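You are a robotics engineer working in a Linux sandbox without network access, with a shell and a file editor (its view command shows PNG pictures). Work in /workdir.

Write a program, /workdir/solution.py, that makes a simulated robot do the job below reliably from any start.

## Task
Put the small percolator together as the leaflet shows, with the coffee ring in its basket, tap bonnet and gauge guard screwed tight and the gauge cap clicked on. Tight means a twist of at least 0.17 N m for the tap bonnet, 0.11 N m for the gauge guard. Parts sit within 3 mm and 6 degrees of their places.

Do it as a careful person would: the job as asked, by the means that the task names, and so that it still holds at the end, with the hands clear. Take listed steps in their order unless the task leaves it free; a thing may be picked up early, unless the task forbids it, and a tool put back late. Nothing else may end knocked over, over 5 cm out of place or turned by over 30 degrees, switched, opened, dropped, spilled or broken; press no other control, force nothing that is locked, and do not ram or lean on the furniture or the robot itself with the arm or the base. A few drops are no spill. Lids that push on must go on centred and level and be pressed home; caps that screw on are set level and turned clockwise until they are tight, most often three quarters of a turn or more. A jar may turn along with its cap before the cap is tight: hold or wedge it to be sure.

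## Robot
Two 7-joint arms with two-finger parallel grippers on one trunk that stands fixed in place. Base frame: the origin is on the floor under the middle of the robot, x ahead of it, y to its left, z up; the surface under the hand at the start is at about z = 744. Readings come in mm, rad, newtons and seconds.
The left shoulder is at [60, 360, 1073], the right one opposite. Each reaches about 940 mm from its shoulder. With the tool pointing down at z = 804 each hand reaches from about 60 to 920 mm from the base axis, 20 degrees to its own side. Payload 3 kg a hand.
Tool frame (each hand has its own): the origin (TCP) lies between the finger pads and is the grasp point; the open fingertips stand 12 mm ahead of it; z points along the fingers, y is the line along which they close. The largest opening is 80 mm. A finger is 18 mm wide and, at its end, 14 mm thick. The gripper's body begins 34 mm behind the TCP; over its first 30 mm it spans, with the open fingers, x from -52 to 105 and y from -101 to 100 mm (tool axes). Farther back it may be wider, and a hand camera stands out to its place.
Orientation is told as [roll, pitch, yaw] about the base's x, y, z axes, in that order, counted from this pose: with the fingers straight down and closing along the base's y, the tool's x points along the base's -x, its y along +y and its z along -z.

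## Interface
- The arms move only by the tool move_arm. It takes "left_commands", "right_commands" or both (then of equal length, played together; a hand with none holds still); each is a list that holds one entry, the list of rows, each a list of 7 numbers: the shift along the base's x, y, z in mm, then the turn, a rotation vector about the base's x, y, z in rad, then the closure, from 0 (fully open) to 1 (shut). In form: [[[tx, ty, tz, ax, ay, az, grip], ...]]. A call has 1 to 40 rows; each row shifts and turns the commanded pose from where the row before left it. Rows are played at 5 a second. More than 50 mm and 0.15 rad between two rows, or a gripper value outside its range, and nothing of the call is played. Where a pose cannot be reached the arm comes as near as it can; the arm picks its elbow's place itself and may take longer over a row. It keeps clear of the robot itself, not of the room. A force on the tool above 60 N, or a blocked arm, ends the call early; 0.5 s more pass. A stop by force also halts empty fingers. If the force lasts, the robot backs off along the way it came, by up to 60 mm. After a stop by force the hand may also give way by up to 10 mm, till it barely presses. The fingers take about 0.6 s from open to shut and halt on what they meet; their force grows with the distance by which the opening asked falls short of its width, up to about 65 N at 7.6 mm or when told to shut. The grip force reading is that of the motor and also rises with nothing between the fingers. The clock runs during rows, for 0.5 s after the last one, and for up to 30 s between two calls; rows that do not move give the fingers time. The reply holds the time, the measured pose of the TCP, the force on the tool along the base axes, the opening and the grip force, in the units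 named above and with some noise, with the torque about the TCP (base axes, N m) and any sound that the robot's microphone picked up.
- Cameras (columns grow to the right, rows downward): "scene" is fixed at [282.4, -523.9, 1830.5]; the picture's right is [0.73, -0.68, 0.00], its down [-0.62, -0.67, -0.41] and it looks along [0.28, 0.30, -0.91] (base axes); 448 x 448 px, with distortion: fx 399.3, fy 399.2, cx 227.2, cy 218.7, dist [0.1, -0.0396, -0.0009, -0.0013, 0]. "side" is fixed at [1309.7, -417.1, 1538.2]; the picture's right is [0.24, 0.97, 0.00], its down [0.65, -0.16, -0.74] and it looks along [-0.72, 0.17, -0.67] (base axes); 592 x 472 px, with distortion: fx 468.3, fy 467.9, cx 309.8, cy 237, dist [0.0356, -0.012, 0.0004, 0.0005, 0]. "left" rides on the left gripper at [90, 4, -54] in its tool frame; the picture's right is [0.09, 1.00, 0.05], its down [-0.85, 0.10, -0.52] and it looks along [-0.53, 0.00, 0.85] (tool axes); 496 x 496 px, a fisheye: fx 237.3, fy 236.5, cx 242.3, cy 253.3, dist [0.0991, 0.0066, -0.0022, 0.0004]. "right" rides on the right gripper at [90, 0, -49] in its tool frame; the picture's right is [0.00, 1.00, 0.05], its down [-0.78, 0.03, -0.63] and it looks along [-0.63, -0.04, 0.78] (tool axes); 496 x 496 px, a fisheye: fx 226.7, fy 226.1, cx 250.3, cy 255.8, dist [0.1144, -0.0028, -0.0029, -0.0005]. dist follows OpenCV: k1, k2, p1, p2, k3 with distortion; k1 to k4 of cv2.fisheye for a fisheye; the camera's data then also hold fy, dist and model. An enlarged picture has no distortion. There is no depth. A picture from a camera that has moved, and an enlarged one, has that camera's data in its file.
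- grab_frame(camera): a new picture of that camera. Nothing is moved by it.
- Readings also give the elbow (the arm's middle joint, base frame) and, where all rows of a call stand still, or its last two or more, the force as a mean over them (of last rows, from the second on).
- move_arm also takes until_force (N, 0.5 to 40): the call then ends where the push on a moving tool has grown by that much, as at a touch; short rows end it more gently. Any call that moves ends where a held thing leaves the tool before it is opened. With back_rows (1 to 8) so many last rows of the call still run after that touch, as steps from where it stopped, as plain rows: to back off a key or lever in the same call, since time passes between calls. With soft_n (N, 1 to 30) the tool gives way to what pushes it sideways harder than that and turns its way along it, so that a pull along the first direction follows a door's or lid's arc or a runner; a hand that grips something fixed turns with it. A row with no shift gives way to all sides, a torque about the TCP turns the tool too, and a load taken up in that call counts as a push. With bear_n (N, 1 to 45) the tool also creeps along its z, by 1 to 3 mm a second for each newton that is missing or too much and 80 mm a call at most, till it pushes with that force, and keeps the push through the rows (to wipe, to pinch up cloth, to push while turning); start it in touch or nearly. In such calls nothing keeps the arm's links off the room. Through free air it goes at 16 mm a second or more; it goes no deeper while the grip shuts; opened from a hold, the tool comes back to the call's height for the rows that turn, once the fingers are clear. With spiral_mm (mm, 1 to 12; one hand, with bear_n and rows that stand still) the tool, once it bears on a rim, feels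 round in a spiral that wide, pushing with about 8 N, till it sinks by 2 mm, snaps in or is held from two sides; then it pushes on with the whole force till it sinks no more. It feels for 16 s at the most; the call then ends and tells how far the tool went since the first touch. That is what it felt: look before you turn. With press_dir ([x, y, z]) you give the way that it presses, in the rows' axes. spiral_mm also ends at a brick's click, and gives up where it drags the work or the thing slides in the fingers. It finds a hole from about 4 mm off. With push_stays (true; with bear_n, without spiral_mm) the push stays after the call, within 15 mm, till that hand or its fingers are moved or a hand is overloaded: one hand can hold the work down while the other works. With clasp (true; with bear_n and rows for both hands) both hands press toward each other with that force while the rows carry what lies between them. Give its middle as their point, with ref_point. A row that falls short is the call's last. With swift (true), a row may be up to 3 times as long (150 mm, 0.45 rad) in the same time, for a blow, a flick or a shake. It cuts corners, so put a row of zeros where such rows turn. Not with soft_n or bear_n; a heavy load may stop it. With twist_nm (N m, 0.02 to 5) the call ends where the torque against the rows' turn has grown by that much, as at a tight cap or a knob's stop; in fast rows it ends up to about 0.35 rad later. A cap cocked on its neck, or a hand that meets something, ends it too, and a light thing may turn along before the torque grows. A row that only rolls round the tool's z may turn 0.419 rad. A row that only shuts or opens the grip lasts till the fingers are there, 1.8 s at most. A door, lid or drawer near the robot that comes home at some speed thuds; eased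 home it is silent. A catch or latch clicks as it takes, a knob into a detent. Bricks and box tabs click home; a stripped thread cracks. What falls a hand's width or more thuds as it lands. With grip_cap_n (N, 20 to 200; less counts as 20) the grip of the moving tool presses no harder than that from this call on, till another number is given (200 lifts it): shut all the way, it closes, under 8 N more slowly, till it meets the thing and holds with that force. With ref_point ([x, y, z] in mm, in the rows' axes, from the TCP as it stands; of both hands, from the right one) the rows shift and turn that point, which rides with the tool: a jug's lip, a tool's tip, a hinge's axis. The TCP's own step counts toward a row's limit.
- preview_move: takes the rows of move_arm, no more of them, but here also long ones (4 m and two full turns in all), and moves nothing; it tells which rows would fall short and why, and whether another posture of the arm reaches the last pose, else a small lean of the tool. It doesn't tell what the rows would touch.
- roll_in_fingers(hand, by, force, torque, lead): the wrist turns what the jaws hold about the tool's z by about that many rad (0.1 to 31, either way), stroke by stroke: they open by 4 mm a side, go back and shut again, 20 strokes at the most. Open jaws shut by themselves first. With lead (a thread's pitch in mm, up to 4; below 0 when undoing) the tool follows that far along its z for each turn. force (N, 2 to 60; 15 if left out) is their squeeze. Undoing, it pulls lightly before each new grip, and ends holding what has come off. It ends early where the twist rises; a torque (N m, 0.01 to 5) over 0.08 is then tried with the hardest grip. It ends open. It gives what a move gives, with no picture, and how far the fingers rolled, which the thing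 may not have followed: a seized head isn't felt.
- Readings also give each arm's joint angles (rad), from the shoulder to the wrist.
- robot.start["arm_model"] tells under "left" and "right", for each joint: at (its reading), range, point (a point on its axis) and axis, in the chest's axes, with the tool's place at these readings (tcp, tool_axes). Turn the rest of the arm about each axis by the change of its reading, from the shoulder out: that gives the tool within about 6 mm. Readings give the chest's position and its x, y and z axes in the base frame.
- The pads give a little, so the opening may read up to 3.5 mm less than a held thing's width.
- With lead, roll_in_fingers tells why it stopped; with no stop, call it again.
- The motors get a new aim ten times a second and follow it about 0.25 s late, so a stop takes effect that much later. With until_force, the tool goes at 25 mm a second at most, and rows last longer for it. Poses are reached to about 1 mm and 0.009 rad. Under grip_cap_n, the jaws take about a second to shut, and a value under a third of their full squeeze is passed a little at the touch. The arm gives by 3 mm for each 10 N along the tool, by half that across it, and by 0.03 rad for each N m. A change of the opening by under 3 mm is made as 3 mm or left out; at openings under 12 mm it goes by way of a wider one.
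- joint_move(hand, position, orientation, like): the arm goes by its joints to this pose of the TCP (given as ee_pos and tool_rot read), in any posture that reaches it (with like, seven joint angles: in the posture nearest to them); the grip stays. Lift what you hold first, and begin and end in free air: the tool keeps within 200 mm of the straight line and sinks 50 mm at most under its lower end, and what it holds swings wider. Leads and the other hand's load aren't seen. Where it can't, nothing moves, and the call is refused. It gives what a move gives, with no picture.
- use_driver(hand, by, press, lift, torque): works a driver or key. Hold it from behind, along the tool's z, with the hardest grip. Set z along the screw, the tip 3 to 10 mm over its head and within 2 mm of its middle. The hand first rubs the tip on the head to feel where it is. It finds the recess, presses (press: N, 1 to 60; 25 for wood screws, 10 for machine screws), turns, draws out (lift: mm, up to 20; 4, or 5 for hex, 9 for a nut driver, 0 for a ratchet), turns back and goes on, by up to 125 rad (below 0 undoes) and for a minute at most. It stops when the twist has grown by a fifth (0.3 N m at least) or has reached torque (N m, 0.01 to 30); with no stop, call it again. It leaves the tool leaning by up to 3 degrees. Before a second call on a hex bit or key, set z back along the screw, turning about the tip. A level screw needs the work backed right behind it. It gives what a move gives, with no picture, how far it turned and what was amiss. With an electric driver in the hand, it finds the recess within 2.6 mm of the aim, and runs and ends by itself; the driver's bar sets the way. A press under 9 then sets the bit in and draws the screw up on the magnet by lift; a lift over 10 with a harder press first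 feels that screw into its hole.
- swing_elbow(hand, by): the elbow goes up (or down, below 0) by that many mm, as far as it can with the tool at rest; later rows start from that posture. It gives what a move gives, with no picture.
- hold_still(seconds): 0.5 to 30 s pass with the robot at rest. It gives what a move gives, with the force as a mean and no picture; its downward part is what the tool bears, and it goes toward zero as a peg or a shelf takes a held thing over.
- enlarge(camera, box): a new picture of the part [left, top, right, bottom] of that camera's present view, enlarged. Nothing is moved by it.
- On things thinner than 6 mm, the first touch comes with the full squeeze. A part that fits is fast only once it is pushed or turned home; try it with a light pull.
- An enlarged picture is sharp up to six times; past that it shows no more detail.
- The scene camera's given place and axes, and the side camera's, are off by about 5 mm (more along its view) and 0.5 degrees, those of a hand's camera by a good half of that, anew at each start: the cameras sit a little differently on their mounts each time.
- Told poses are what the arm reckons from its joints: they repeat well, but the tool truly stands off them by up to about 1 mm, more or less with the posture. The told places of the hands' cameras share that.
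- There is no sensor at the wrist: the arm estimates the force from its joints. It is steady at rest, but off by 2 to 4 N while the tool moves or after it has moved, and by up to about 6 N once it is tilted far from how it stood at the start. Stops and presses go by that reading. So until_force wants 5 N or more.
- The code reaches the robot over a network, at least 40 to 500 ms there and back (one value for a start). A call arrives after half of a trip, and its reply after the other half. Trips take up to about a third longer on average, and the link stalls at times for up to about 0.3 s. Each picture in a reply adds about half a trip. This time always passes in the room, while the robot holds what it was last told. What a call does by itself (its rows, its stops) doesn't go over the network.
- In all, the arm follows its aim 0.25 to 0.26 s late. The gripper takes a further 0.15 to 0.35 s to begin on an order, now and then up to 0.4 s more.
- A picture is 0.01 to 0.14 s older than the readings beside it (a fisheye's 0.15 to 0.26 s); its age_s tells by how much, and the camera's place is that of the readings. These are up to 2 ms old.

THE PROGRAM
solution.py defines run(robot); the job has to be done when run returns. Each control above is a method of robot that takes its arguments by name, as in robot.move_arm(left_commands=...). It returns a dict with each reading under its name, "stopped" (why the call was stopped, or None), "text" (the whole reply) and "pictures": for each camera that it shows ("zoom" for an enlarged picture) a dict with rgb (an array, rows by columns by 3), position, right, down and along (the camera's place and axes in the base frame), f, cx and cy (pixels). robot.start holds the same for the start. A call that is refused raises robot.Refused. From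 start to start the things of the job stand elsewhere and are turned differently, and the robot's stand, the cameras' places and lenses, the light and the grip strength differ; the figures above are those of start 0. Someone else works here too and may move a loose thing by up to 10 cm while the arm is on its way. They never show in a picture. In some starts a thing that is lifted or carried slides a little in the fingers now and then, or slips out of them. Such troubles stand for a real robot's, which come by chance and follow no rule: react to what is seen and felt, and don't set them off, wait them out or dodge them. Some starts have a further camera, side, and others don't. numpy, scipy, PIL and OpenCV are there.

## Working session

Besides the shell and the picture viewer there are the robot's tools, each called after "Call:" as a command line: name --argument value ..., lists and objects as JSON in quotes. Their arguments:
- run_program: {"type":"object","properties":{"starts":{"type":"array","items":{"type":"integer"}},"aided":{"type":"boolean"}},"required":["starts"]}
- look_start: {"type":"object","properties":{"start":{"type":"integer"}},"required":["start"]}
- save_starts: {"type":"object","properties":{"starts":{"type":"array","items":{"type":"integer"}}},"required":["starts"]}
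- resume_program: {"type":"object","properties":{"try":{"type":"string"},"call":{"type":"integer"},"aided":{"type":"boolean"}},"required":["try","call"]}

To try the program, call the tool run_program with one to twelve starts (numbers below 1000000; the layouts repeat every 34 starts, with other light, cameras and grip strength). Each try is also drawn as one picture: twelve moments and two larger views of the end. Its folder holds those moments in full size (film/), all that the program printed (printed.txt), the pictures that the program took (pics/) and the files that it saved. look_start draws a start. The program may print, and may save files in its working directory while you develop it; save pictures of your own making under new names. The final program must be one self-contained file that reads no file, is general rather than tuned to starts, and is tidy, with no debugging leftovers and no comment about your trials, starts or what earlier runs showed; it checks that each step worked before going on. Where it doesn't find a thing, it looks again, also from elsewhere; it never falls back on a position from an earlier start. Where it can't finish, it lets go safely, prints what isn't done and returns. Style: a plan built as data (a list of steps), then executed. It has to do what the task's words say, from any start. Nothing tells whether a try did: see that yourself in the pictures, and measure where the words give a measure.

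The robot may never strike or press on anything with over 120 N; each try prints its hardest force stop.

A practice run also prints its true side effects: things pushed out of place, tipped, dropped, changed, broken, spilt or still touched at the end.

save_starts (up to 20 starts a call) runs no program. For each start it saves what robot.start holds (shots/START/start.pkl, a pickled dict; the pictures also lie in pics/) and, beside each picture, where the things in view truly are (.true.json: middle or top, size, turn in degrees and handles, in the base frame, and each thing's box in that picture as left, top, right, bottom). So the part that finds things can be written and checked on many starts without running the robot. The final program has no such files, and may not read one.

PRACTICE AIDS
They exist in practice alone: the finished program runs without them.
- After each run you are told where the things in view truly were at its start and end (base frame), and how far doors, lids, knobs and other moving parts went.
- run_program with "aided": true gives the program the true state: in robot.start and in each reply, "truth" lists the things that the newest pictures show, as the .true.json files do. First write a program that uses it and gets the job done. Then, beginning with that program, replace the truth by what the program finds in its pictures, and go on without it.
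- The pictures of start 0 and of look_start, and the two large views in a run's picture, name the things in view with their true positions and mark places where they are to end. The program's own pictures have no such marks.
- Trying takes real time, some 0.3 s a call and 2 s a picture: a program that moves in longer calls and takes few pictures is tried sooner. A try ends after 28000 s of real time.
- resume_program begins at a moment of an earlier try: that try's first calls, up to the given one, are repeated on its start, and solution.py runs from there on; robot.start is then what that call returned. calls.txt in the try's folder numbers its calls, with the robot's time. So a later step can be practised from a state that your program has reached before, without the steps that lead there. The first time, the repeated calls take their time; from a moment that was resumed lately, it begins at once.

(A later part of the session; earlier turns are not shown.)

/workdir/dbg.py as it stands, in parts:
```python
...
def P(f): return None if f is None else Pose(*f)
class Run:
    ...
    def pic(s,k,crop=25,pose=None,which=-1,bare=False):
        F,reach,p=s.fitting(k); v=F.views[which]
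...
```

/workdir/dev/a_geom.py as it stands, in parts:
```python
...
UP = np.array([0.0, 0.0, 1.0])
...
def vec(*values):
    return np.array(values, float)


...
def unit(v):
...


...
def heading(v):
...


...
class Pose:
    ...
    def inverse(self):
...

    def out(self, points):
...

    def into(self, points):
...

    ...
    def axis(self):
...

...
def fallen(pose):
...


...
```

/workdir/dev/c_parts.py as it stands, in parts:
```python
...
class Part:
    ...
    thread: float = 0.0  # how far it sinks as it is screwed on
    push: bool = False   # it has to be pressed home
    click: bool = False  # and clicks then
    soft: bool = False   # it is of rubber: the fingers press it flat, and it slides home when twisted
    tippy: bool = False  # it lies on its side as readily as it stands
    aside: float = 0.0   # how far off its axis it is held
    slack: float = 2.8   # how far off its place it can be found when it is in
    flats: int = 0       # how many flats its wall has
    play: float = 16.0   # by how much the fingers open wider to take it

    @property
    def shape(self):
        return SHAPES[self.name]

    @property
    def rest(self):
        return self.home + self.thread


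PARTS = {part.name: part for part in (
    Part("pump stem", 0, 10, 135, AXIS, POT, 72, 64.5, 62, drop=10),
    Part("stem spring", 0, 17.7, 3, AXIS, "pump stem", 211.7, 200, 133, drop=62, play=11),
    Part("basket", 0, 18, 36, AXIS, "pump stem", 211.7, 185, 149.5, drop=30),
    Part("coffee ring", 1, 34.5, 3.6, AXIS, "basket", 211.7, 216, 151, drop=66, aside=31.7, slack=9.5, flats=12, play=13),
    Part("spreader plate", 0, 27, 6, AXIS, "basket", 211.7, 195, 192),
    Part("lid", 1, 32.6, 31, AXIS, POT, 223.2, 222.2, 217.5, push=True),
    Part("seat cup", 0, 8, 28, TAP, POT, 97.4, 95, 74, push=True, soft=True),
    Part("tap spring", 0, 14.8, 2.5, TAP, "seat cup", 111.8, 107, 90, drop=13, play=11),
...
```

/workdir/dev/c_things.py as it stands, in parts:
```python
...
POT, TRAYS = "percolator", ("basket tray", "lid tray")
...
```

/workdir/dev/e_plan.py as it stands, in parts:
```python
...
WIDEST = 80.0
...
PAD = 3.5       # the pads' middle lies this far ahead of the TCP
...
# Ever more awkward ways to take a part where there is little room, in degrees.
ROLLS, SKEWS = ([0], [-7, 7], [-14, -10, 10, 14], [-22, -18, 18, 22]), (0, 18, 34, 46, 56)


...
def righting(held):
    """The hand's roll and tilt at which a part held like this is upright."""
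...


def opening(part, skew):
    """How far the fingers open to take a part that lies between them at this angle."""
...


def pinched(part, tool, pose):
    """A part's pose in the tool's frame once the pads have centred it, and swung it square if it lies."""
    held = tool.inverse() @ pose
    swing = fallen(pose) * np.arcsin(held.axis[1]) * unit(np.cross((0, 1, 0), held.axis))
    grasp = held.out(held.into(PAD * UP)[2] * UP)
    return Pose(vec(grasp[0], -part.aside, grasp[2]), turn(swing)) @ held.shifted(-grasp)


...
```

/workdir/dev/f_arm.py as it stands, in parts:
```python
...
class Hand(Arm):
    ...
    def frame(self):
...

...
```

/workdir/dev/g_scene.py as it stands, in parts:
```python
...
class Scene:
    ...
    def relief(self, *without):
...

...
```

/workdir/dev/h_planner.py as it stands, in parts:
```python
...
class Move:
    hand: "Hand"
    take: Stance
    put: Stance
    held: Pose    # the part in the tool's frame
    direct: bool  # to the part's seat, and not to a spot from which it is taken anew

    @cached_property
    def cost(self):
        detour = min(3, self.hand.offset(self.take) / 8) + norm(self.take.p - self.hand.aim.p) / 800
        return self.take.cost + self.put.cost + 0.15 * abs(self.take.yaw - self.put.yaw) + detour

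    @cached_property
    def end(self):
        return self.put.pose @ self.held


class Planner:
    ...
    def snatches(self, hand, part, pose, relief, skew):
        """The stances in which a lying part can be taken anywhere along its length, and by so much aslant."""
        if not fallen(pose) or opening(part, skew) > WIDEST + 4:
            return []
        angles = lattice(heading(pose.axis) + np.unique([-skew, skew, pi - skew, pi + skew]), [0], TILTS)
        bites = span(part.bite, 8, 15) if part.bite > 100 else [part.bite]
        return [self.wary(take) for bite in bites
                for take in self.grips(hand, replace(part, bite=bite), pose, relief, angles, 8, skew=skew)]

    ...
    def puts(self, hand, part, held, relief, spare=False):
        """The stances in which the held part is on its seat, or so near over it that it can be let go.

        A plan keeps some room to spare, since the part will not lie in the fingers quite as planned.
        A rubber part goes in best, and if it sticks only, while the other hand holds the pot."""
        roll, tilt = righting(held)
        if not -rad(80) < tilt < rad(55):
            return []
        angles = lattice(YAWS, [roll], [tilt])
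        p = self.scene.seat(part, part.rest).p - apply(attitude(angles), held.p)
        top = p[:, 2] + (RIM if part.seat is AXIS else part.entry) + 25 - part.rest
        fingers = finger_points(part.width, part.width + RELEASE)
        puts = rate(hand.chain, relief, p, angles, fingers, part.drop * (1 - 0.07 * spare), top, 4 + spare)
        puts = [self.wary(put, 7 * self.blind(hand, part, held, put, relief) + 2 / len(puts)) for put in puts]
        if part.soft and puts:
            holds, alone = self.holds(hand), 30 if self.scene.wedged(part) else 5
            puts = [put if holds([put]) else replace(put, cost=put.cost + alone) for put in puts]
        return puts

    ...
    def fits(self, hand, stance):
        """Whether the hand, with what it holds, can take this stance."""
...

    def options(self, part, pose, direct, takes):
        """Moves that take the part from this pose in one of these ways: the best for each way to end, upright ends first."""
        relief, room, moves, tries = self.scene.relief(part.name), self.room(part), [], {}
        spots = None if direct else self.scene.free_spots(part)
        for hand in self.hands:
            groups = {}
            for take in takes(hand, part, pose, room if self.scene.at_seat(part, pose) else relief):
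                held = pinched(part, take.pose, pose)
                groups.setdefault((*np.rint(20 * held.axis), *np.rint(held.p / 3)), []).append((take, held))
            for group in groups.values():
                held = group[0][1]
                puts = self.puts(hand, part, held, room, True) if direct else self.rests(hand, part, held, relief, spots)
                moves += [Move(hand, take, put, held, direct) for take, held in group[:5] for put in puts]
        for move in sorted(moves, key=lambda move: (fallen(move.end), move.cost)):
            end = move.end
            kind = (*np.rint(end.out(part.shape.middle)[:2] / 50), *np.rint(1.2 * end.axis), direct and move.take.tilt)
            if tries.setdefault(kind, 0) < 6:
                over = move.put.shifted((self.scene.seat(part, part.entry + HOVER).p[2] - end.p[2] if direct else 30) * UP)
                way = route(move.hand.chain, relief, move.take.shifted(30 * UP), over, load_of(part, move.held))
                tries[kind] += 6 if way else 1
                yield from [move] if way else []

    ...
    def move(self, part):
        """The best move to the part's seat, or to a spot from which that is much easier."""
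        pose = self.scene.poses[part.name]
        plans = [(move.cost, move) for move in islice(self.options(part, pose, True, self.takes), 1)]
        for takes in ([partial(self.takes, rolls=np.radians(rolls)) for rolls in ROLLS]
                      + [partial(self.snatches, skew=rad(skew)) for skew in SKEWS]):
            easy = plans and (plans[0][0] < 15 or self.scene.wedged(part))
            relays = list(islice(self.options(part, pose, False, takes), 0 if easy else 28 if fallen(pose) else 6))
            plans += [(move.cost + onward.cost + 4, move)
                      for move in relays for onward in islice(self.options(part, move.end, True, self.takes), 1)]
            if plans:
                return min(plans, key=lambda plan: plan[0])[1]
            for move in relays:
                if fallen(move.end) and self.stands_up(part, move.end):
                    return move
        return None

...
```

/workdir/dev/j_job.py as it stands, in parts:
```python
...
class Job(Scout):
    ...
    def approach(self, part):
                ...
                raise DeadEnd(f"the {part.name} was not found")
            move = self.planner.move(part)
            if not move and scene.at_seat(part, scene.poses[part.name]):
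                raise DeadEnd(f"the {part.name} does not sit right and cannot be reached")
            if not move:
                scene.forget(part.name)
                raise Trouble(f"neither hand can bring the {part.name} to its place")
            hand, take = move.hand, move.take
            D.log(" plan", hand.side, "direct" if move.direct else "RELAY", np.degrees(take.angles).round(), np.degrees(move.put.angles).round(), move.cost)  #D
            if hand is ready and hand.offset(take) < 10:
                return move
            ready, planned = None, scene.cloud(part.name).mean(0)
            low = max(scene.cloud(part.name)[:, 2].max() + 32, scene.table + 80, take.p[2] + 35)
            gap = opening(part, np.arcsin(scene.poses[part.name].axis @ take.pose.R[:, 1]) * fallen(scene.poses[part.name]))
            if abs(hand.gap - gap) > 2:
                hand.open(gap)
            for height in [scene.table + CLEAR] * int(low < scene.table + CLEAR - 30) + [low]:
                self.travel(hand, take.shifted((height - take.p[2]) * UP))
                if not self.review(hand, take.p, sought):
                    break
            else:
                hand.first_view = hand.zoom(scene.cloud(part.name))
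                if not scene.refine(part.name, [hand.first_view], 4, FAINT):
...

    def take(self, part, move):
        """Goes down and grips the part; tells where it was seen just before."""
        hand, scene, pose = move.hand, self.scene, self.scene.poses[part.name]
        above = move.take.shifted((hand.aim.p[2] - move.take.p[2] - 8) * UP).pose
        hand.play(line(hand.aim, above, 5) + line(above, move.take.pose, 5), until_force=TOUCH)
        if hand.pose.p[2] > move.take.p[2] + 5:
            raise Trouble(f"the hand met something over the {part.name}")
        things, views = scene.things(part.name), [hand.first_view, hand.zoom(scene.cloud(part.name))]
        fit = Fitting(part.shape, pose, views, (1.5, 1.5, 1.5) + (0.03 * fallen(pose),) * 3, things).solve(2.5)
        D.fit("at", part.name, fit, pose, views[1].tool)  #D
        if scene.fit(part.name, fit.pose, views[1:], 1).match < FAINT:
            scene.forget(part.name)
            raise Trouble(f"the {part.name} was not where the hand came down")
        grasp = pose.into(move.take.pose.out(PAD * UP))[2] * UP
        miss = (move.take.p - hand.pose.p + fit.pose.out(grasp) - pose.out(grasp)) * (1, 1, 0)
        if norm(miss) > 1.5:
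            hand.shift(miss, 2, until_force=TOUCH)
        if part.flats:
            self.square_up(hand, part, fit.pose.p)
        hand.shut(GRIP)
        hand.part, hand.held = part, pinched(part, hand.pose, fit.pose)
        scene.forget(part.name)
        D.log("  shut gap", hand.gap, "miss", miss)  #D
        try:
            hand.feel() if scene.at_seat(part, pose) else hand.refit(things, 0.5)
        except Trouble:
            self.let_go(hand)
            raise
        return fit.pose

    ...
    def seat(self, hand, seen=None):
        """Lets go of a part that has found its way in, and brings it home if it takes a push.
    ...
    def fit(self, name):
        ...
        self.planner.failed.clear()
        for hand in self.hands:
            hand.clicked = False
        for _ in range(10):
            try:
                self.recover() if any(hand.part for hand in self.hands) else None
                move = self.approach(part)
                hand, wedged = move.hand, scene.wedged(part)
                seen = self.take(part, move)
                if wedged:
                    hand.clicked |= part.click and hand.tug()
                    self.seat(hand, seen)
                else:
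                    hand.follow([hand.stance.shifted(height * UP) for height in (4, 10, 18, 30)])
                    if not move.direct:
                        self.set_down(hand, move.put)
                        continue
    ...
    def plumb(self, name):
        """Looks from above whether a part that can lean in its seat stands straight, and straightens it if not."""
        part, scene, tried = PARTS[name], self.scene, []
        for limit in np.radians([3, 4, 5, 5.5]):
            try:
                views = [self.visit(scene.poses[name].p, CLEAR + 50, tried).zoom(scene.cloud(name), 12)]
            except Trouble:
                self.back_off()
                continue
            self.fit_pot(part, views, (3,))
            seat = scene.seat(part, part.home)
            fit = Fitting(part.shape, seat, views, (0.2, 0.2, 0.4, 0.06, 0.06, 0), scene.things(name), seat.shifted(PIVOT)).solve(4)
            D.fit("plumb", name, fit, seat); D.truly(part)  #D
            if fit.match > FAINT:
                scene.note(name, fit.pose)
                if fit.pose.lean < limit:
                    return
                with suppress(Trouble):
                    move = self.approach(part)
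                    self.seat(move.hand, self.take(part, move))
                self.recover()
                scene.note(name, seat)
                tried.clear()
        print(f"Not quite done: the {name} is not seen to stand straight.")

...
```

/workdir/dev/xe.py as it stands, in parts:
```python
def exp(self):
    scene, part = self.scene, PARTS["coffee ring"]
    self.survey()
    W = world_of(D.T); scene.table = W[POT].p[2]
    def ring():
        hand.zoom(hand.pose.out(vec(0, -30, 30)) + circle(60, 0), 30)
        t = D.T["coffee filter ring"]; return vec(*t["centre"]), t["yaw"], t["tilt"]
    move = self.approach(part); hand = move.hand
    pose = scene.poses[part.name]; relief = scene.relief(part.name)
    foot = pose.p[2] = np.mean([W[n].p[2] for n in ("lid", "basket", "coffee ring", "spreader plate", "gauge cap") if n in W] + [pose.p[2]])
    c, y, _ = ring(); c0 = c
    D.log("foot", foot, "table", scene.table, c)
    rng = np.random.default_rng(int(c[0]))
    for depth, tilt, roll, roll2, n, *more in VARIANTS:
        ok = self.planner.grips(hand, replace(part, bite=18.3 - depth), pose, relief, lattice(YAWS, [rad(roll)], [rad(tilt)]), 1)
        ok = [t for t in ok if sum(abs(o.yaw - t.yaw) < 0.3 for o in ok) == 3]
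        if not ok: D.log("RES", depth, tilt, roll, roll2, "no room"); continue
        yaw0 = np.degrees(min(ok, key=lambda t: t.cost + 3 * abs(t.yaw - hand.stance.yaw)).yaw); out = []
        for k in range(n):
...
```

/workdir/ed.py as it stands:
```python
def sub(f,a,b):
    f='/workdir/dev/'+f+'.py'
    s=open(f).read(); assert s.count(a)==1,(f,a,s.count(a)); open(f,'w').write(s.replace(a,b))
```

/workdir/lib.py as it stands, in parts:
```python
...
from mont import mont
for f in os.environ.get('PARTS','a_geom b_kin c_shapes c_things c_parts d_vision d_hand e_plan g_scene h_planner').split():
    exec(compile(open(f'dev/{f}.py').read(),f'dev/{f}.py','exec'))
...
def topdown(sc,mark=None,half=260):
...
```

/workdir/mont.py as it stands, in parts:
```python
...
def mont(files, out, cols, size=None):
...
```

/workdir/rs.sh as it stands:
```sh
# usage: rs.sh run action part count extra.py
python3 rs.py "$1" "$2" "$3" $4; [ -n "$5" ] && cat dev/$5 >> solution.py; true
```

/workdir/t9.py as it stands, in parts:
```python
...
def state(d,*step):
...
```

```bash
cd /workdir && python3 - <<'EOF'
from ed import sub
sub('c_parts', '''    play: float = 16.0   # by how much the fingers open wider to take it
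''', '''    play: float = 16.0   # by how much the fingers open wider to take it
    swivel: float = 0.0  # the angle between its axis and the pads
''')
sub('c_parts', '''        return self.home + self.thread
''', '''        return self.home + self.thread

    @property
    def endwise(self):
        """The part as it is handled when it lies and is taken by its two ends."""
        return replace(self, width=self.shape.height, bite=self.shape.height / 2 - 8, swivel=pi / 2, soft=False)

    def skew(self, held):
        """By how much the pads swing it as they shut, if it lies like this in the tool's frame."""
        return np.arcsin(held.axis[1].clip(-1, 1)) - np.sign(held.axis[1]) * self.swivel
''')
sub('e_plan', '''    swing = fallen(pose) * np.arcsin(held.axis[1]) * unit(np.cross((0, 1, 0), held.axis))
    grasp = held.out(held.into(PAD * UP)[2] * UP)
''', '''    swing = fallen(pose) * part.skew(held) * unit(np.cross((0, 1, 0), held.axis))
    grasp = held.out(part.shape.middle if part.swivel else held.into(PAD * UP)[2] * UP)
''')
sub('e_plan', '''ROLLS, SKEWS = ([0], [-7, 7], [-14, -10, 10, 14], [-22, -18, 18, 22]), (0, 18, 34, 46, 56)
''', '''ROLLS, SKEWS = ([0], [-7, 7], [-14, -10, 10, 14], [-22, -18, 18, 22]), (0, 18, 34, 90, 72, 46, 56)
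''')
sub('h_planner', '''    hand: "Hand"
    take: Stance
''', '''    hand: "Hand"
    part: Part
    take: Stance
''')
sub('h_planner', '''        if not fallen(pose) or opening(part, skew) > WIDEST + 4:
            return []
''', '''        if not fallen(pose) or opening(part, skew - part.swivel) > WIDEST + 4:
            return []
''')
sub('h_planner', "pose, relief, angles, 8, skew=skew)]", "pose, relief, angles, 8, skew=skew - part.swivel)]")
sub('h_planner', '''        roll, tilt = righting(held)
        for lean in [0] +''', '''        roll, tilt = (0, 0) if part.swivel else righting(held)
        for lean in [0] +''')
sub('h_planner', "Move(hand, take, put, held, direct)", "Move(hand, part, take, put, held, direct)")
sub('h_planner', '''        for takes in ([partial(self.takes, rolls=np.radians(rolls)) for rolls in ROLLS]
                      + [partial(self.snatches, skew=rad(skew)) for skew in SKEWS]):
''', '''        ways = [(part, partial(self.takes, rolls=np.radians(rolls))) for rolls in ROLLS]
        ways += [(part.endwise if skew > 60 else part, partial(self.snatches, skew=rad(skew))) for skew in SKEWS]
        for taken, takes in ways:
''')
sub('h_planner', "relays = list(islice(self.options(part, pose, False, takes),", "relays = list(islice(self.options(taken, pose, False, takes),")
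sub('j_job', '''            gap = opening(part, np.arcsin(scene.poses[part.name].axis @ take.pose.R[:, 1]) * fallen(scene.poses[part.name]))
''', '''            pose = scene.poses[part.name]
            gap = opening(move.part, fallen(pose) * move.part.skew(take.pose.inverse() @ pose))
''')
sub('j_job', '''    def take(self, part, move):
        """Goes down and grips the part; tells where it was seen just before."""
        hand, scene, pose = move.hand, self.scene, self.scene.poses[part.name]
''', '''    def take(self, move):
        """Goes down and grips the part; tells where it was seen just before."""
        hand, part, scene, pose = move.hand, move.part, self.scene, self.scene.poses[move.part.name]
''')
sub('j_job', "seen = self.take(part, move)", "seen = self.take(move)")
sub('j_job', "self.seat(move.hand, self.take(part, move))", "self.seat(move.hand, self.take(move))")
sub('j_job', '''"direct" if move.direct else "RELAY",''', '''"direct" if move.direct else "RELAY" + " ENDWISE" * bool(move.part.swivel),''')
EOF
grep -n "def unit" -A3 dev/a_geom.py; sh rs.sh 074_start161 fit "stem spring" 1
```

```text
51:def unit(v):
52-    return v / (norm(v)[..., None] + 1e-12)
53-
54-
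2551 ../solution.py
call 68
```

Call:
resume_program --try "074_start161" --call 68 --aided true

```text
start 161: the program ran to its end; ended at 293 s after 49 calls; force stops 0; side effects: none; picture: runs/076_start161/film.png
truly, at the start (base frame, mm): pump stem middle [796.0, -68.0, 813.0], turned -119.0 degrees; stem spring middle [869.0, -115.0, 742.0], turned 65.0 degrees; coffee basket middle [792.0, 82.0, 763.0], turned -81.0 degrees; coffee filter ring middle [614.0, -483.0, 747.0], turned 47.0 degrees; spreader plate middle [659.0, 12.0, 746.0], turned -71.0 degrees; percolator lid middle [715.0, -626.0, 762.0], turned 39.0 degrees; tap seat cup middle [706.0, 146.0, 757.0], turned -104.0 degrees; tap spring middle [680.0, 164.0, 745.0], turned -22.0 degrees; sight tube middle [700.0, -501.0, 802.0], turned -66.0 degrees; tap bonnet middle [651.0, 116.0, 766.0], turned 148.0 degrees; gauge guard middle [779.0, -487.0, 801.0], turned 165.0 degrees; gauge cap middle [545.0, -611.0, 750.0], turned -15.0 degrees; small percolator middle [753.0, -291.0, 847.0], turned -37.0 degrees; basket tray middle [730.0, 37.0, 740.0], turned -104.0 degrees; lid tray middle [667.0, -574.0, 746.0], turned -97.0 degrees
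truly, at the end (base frame, mm): pump stem middle [769.0, -269.0, 871.0], turned -118.0 degrees; stem spring middle [860.0, -169.0, 742.0], turned 65.0 degrees; coffee basket middle [792.0, 82.0, 763.0], turned -81.0 degrees; coffee filter ring middle [614.0, -483.0, 747.0], turned 47.0 degrees; spreader plate middle [659.0, 12.0, 746.0], turned -71.0 degrees; percolator lid middle [715.0, -626.0, 762.0], turned 39.0 degrees; tap seat cup middle [706.0, 146.0, 757.0], turned -104.0 degrees; tap spring middle [680.0, 164.0, 745.0], turned -22.0 degrees; sight tube middle [700.0, -501.0, 802.0], turned -66.0 degrees; tap bonnet middle [651.0, 116.0, 766.0], turned 148.0 degrees; gauge guard middle [779.0, -487.0, 801.0], turned 165.0 degrees; gauge cap middle [545.0, -611.0, 750.0], turned -15.0 degrees
Stopped: neither hand can bring the stem spring to its place. Not done: fit stem spring
```

```bash
cd /workdir; grep -v "refine\|suspect\|examine\|tray" runs/076_start161/log.txt | cut -c1-170 | head -50
```

```text
  68    0 STEP fit stem spring
  68    0  plan right RELAY [130. -10. -42.] [135. -10. -42.] 25.11
  69  136   travel right [ 864.24 -111.53  919.68] [130. -10. -42.]
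  71  141   travel right [ 864.24 -111.53  814.68] [130. -10. -42.]
  74  144  plan right RELAY [130. -10. -42.] [135. -10. -42.] 23.92
  76  166     at stem spring m 0.43 s 1.00 d [ 0.1 -0.1 -0.5] lean 0.0 err [ 34.5 -41.2  -0.5] #3
  76  166   TROUBLE the stem spring was not where the hand came down
  77  169 FIND stem spring [ 869.3  -116.21  734.1 ] 180.0
  77  169   travel right [782.85 -94.6  969.68] [165.   0.   0.]
  80  174   TROUBLE neither hand can bring the stem spring to its place
  81  184 FIND stem spring [ 861.41 -169.77  734.51] 180.0
  81  184   travel right [ 783.5  -126.52  969.68] [150.   0.   0.]
  85  188   TROUBLE neither hand can bring the stem spring to its place
  86  198 FIND stem spring [ 860.93 -170.05  734.36] 180.0
  86  198   travel right [ 783.02 -126.8   969.68] [150.   0.   0.]
  89  200   TROUBLE neither hand can bring the stem spring to its place
  90  210 FIND stem spring [ 860.98 -170.    734.34] 180.0
  90  210   travel right [ 783.07 -126.75  969.68] [150.   0.   0.]
  93  212   TROUBLE neither hand can bring the stem spring to its place
  94  222 FIND stem spring [ 860.96 -170.13  734.55] 180.0
  94  222   travel right [ 783.05 -126.88  969.68] [150.   0.   0.]
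  97  224   TROUBLE neither hand can bring the stem spring to its place
  98  234 FIND stem spring [ 861.07 -170.12  734.35] 180.0
  98  234   travel right [ 783.16 -126.87  969.68] [150.   0.   0.]
 101  236   TROUBLE neither hand can bring the stem spring to its place
 102  246 FIND stem spring [ 860.64 -169.76  734.51] 180.0
 102  246   travel right [ 782.72 -126.51  969.68] [150.   0.   0.]
 105  248   TROUBLE neither hand can bring the stem spring to its place
 106  258 FIND stem spring [ 860.97 -169.62  734.36] 180.0
 106  258   travel right [ 783.06 -126.37  969.68] [150.   0.   0.]
 109  260   TROUBLE neither hand can bring the stem spring to its place
 110  270 FIND stem spring [ 861.18 -169.88  734.44] 180.0
 110  270   travel right [ 783.26 -126.63  969.68] [150.   0.   0.]
 113  272   TROUBLE neither hand can bring the stem spring to its place
 117  293 END
```

```bash
cd /workdir && export OMP_NUM_THREADS=1 OPENBLAS_NUM_THREADS=1; grep "examine" runs/076_start161/log.txt | head -3 | cut -c1-120; cat > t20.py <<'EOF'
from t9 import *
sc,H,PL=state('076_start161','fit','stem spring'); s=PARTS['stem spring']
r=Run('076_start161'); k=[i for i,f in enumerate(r.fits) if f[0]=='examine' and f[4]>.5][-1]
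pose=P(r.fits[k][3]); sc.poses[s.name]=pose
print(pose.p, np.degrees(heading(pose.axis)), 'pot', sc.poses[POT].into(pose.p), np.degrees(heading(pose.p-sc.poses[POT].p)))
rel=sc.relief(s.name)
for sk in (0,18,34,46,56,72,90):
    part=s.endwise if sk>60 else s
    print(sk,[(h.side,np.degrees(t.angles).round(),round(t.cost,1)) for h in H for t in PL.snatches(h,part,pose,rel,rad(sk))][:5])
mont([topdown(sc,s.name),r.pic(k,60)],'v/a.png',2,(450,450))
EOF
python3 t20.py
```

```text
  80  174     examine stem spring m 0.73 s 1.00 d [ 0.1  0.5 -0.1] lean 0.0 err [ 1.4 -0.8  0.5] #4
  85  188     examine stem spring m 0.67 s 1.00 d [-1.1  0.3 -0.3] lean 0.0 err [ 0.9 -1.   0.4] #5
  89  200     examine stem spring m 0.66 s 1.00 d [-1.   0.5 -0.3] lean 0.0 err [ 1.  -1.   0.3] #6
[ 861.15 -169.67  734.37] 0.0 pot [-134.59   13.16   -0.63] 47.400930515178494
0 []
18 []
34 []
46 []
56 []
72 []
90 []
```

View /workdir/v/a.png

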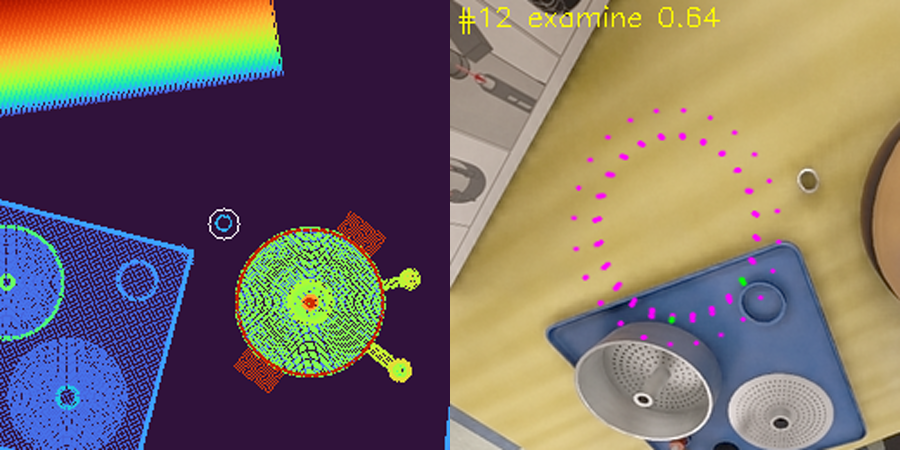

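```bash
cd /workdir && export OMP_NUM_THREADS=1 OPENBLAS_NUM_THREADS=1; python3 - <<'EOF'
from ed import sub
sub('c_parts', '''    swivel: float = 0.0  # the angle between its axis and the pads
''', '''    swivel: float = 0.0  # the angle between its axis and the pads
    drag: float = 0.0    # how far one finger pushes it along as they shut
''')
sub('c_parts', '''    def skew(self, held):
''', '''    def raked(self, sign):
        """The part as it is handled when the wide open hand stays to one side of it."""
        return replace(self, play=WIDEST - self.width, drag=sign * (WIDEST - self.width - 9) / 2)

    def skew(self, held):
''')
sub('h_planner', "pose.axis + part.aside * R[..., 1] - PAD", "pose.axis + (part.aside + part.drag) * R[..., 1] - PAD")
EOF
cat > t20.py <<'EOF'
from t9 import *
sc,H,PL=state('076_start161','fit','stem spring'); s=PARTS['stem spring']
pose=Pose(vec(861.15,-169.67,734.37)); sc.poses[s.name]=pose
rel=sc.relief(s.name)
for rolls in ROLLS:
  for sg in (1,-1):
    print(rolls,sg,[(h.side,np.degrees(t.angles).round(),round(t.cost,1)) for h in H for t in PL.takes(h,s.raked(sg),pose,rel,np.radians(rolls))][:5])
EOF
python3 t20.py; ls t1*.py; grep -l "worlds\|world(" t*.py
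```

```text
[0] 1 []
[0] -1 []
[-7, 7] 1 []
[-7, 7] -1 []
[-14, -10, 10, 14] 1 []
[-14, -10, 10, 14] -1 []
[-22, -18, 18, 22] 1 []
[-22, -18, 18, 22] -1 []
t1.py
t10.py
t11.py
t12.py
t13.py
t14.py
t15.py
t16.py
t17.py
t18.py
t19.py
t18.py
t22.py
t23.py
t24.py
t27.py
t28.py
t31.py
t33.py
t34.py
t35.py
t36.py
t38.py
t7.py
t8.py
tsk.py
```

```bash
cd /workdir && export OMP_NUM_THREADS=1 OPENBLAS_NUM_THREADS=1; ls t*.py | tr '\n' ' '; cat t38.py | cut -c1-200 | head -30; cat dev/b_kin.py
```

```text
t1.py t10.py t11.py t12.py t13.py t14.py t15.py t16.py t17.py t18.py t19.py t2.py t20.py t21.py t22.py t23.py t24.py t25.py t26.py t27.py t28.py t29.py t3.py t30.py t31.py t32.py t33.py t34.py t35.py t36.py t37.py t38.py t39.py t4.py t40.py t41.py t42.py t43.py t44.py t45.py t46.py t47.py t48.py t49.py t5.py t50.py t51.py t52.py t53.py t54.py t55.py t56.py t57.py t58.py t6.py t7.py t8.py t9.py tq.py tr2.py trk.py tsk.py ty.py ty2.py from lib import *
class NS:
    def __init__(s,**k): s.__dict__.update(k)
    def offset(s,st): return norm((st.p - s.aim.p)[:2]) + 100 * norm((st.pose.R - s.aim.R).ravel())
for n in map(int,sys.argv[1:]):
    S=load(f'shots/{n}/start.pkl'); W=world(n); z=W[POT].p[2]
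    sc=Scene(z); sc.poses=W
    H=[NS(chain=Chain(S,h),aim=toolpose(S,h),side=h,bracket=Pose(vec(90,0,-50)),part=None) for h in('left','right')]
    P=Planner(H,sc); o=[]
    for s in PARTS.values():
        W[s.name]=sc.seat(s,s.home); sc.seated.append(s.name)
        if not s.thread: continue
        for g in H: g.aim=Stance(vec(324,660*np.sign(g.chain.shoulder[1]),z+335),.85*np.sign(g.chain.shoulder[1])).pose
        h,st,sw=P.sweep(s,False); h.aim=replace(st,yaw=st.yaw-sw/2).pose
        o.append(f'| {s.name[:3]} {h.side[0]} y{np.degrees(st.yaw):.0f} t{np.degrees(st.tilt):.0f} sw{np.degrees(sw):.0f}')
        t0=time.time(); h,st,sw=P.sweep(s,True); t0=time.time()-t0
        hs=P.holds(h)([st,replace(st,yaw=st.yaw-sw)])
        o.append(f'-> {h.side[0]} y{np.degrees(st.yaw):.0f} t{np.degrees(st.tilt):.0f} c{st.cost:.1f} holds {len(hs)} {t0:.1f}s')
    print(n,W[POT].p[:2].round(),*o,flush=True)
# ---------------------------------------------------------------- kinematics

class Chain:
    """One arm's joints; all methods work on many postures at once."""

    def __init__(self, start, side):
        model, axes = start["arm_model"][side], np.array(start["chest axes"])
        chest = Pose(np.array(start["chest position"]), axes.T)
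        self.at = np.array(model["at"])
        self.low, self.high = np.array(model["range"]).T
        self.points = chest.out(np.array(model["point"]))
        self.axes = unit(np.array(model["axis"]) @ axes)
        tool_axes = Rotation.from_matrix(np.array(model["tool_axes"]).T).as_matrix()
        self.tool = chest @ Pose(np.array(model["tcp"]), tool_axes)
        self.shoulder = self.points[0]
        self.sense = np.sign(self.axes[0, 2])

    def forward(self, q):
        """The tool's place and axes, and each joint's point and axis."""
        R, shift = np.tile(np.eye(3), (len(q), 1, 1)), np.zeros((len(q), 3))
        points, axes = [], []
        for point, axis, angle in zip(self.points, self.axes, (q - self.at).T):
            points.append(R @ point + shift)
            axes.append(R @ axis)
            K = np.cross(np.eye(3), axis)
            R = R @ (np.eye(3) + np.multiply.outer(np.sin(angle), K)
                     + np.multiply.outer(1 - np.cos(angle), K @ K))
            shift = points[-1] - R @ point
        return R @ self.tool.p + shift, R @ self.tool.R, np.stack(points, 1), np.stack(axes, 1)

    def solve(self, p, R, q, rounds, straighten=0.0):
        """Postures for the poses, by least steps from q, and by how many mm each misses."""
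        for _ in range(rounds):
            at, axes_now, points, axes = self.forward(q)
            error = np.c_[(p - at) / 300, rotvec(R @ axes_now.transpose(0, 2, 1))]
            miss = 300 * norm(error)
            error *= np.minimum(1, 120 / (miss + 1e-9))[:, None]
            Jt = np.concatenate([np.cross(axes, at[:, None] - points) / 300, axes], 2)
            J = Jt.transpose(0, 2, 1)
            pull = -straighten * q * (np.arange(7) == 2)
            step = np.linalg.solve(J @ Jt + 2e-3 * np.eye(6), (error - apply(J, pull))[..., None])
            q = np.clip(q + pull + (Jt @ step)[..., 0], self.low, self.high)
        return q, miss

    def unwrap(self, p, yaw):
        """The yaw among its equals that the last joint can take at p."""
        middle = heading(p - self.shoulder) - self.sense * (self.low[6] + self.high[6]) / 2
        return middle + wrap(yaw - middle)

    def posture(self, p, angles):
        """Postures with the elbow up for these poses, and the least room left to a limit."""
        bearing = heading(p - self.shoulder)
        q = np.tile(vec(0, 0.4, 0, 1.9, 0, 0.9, 0), (len(p), 1))
        q[:, 0], q[:, 6] = self.sense * bearing, self.sense * (bearing - self.unwrap(p, angles[:, 0]))
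        q, miss = self.solve(p, attitude(angles), q, 22, straighten=0.5)
        return q, np.where(miss < 2, self.slack(q), -1.0)

    def slack(self, q):
        stretched = q[:, 3] - 0.6
        return np.minimum(np.minimum(q - self.low, self.high - q).min(1), stretched)

    def balls(self, q):
        """The middles and radii of balls that fill the wrist, the forearm and the elbow."""
        _, _, points, axes = self.forward(q)
        wrist, across = points[:, 5], axes[:, 5]
        back = axes[:, 4] * np.sign(np.sum(axes[:, 4] * (points[:, 3] - wrist), 1))[:, None]
        return [(points[:, 3], 70)] + [(wrist + along * back + aside * across, radius) for along, aside, radius in (
            (0, 0, 55), (0, 75, 52), (0, -75, 52), (75, 80, 38), (75, -80, 38), (140, 60, 40),
            (140, -60, 40), (220, 0, 60), (300, 0, 62), (380, 0, 62))]

    def underside(self, q):
        rim = np.r_[[-UP], 0.8 * level(np.arange(6) * pi / 3) - 0.6 * UP]
        return np.concatenate([centre[:, None] + radius * rim for centre, radius in self.balls(q)], 1)
```

```bash
cd /workdir && ls && wc -l dev/*.py && grep -n "drag\|raked" dev/*.py
```

```text
__pycache__
cal1.pkl
cal1.py
cal2.pkl
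cal2.py
cases.pkl
ck.py
dbg.py
dev
dev_old1
dev_old10
dev_old2
dev_old3
dev_old4
dev_old5
dev_old6
dev_old7
dev_old8
dev_old9
dims.py
dl.sh
ed.py
final_v1.py
hl.sh
lg.sh
lib.py
mk.sh
mkworlds.py
mont.py
o1.txt
o2.txt
o57.pkl
pics
pv.py
rect.py
rg.py
rs.py
rs.sh
rt.py
runs
shots
sl.py
sm.sh
solution.py
st.sh
start0
t1.py
t10.py
t11.py
t12.py
t13.py
t14.py
t15.py
t16.py
t17.py
t18.py
t19.py
t2.py
t20.py
t21.py
t22.py
t23.py
t24.py
t25.py
t26.py
t27.py
t28.py
t29.py
t3.py
t30.py
t31.py
t32.py
t33.py
t34.py
t35.py
t36.py
t37.py
t38.py
t39.py
t4.py
t40.py
t41.py
t42.py
t43.py
t43.txt
t44.py
t45.py
t46.py
t47.py
t48.py
t49.py
t5.py
t50.py
t51.py
t52.py
t53.py
t54.py
t55.py
t56.py
t57.py
t58.py
t6.py
t7.py
t8.py
t9.py
tq.py
tr2.py
trk.py
tsk.py
ty.py
ty2.py
v
worlds.pkl
   146 dev/a_geom.py
    75 dev/b_kin.py
    46 dev/base0.py
    62 dev/c_parts.py
   185 dev/c_shapes.py
    58 dev/c_shapes_old.py
    90 dev/c_things.py
    27 dev/d_hand.py
   236 dev/d_vision.py
    16 dev/e1.py
    51 dev/e2.py
    17 dev/e3.py
    13 dev/e4.py
    26 dev/e5.py
    40 dev/e6.py
   178 dev/e_plan.py
   228 dev/f_arm.py
    98 dev/g_exp.py
   183 dev/g_scene.py
   117 dev/h_exp.py
   242 dev/h_planner.py
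   217 dev/i_scout.py
   598 dev/j_job.py
    18 dev/x1.py
     6 dev/x10.py
    40 dev/x2.py
     1 dev/x3.py
     1 dev/x4.py
     8 dev/x5.py
    12 dev/x6.py
    34 dev/x7.py
     7 dev/x8.py
    18 dev/x9.py
    45 dev/xe.py
    12 dev/xr.py
     2 dev/xv.py
    77 dev/z_debug.py
  3230 total
dev/c_parts.py:24:    drag: float = 0.0    # how far one finger pushes it along as they shut
dev/c_parts.py:39:    def raked(self, sign):
dev/c_parts.py:41:        return replace(self, play=WIDEST - self.width, drag=sign * (WIDEST - self.width - 9) / 2)
dev/h_planner.py:43:        p = pose.p + height[:, None] * pose.axis + (part.aside + part.drag) * R[..., 1] - PAD * R[..., 2] + offset * level(yaw)
dev/j_job.py:520:        It is tight once it has twice borne well over this twist, or has borne that and dragged the pot round."""
```

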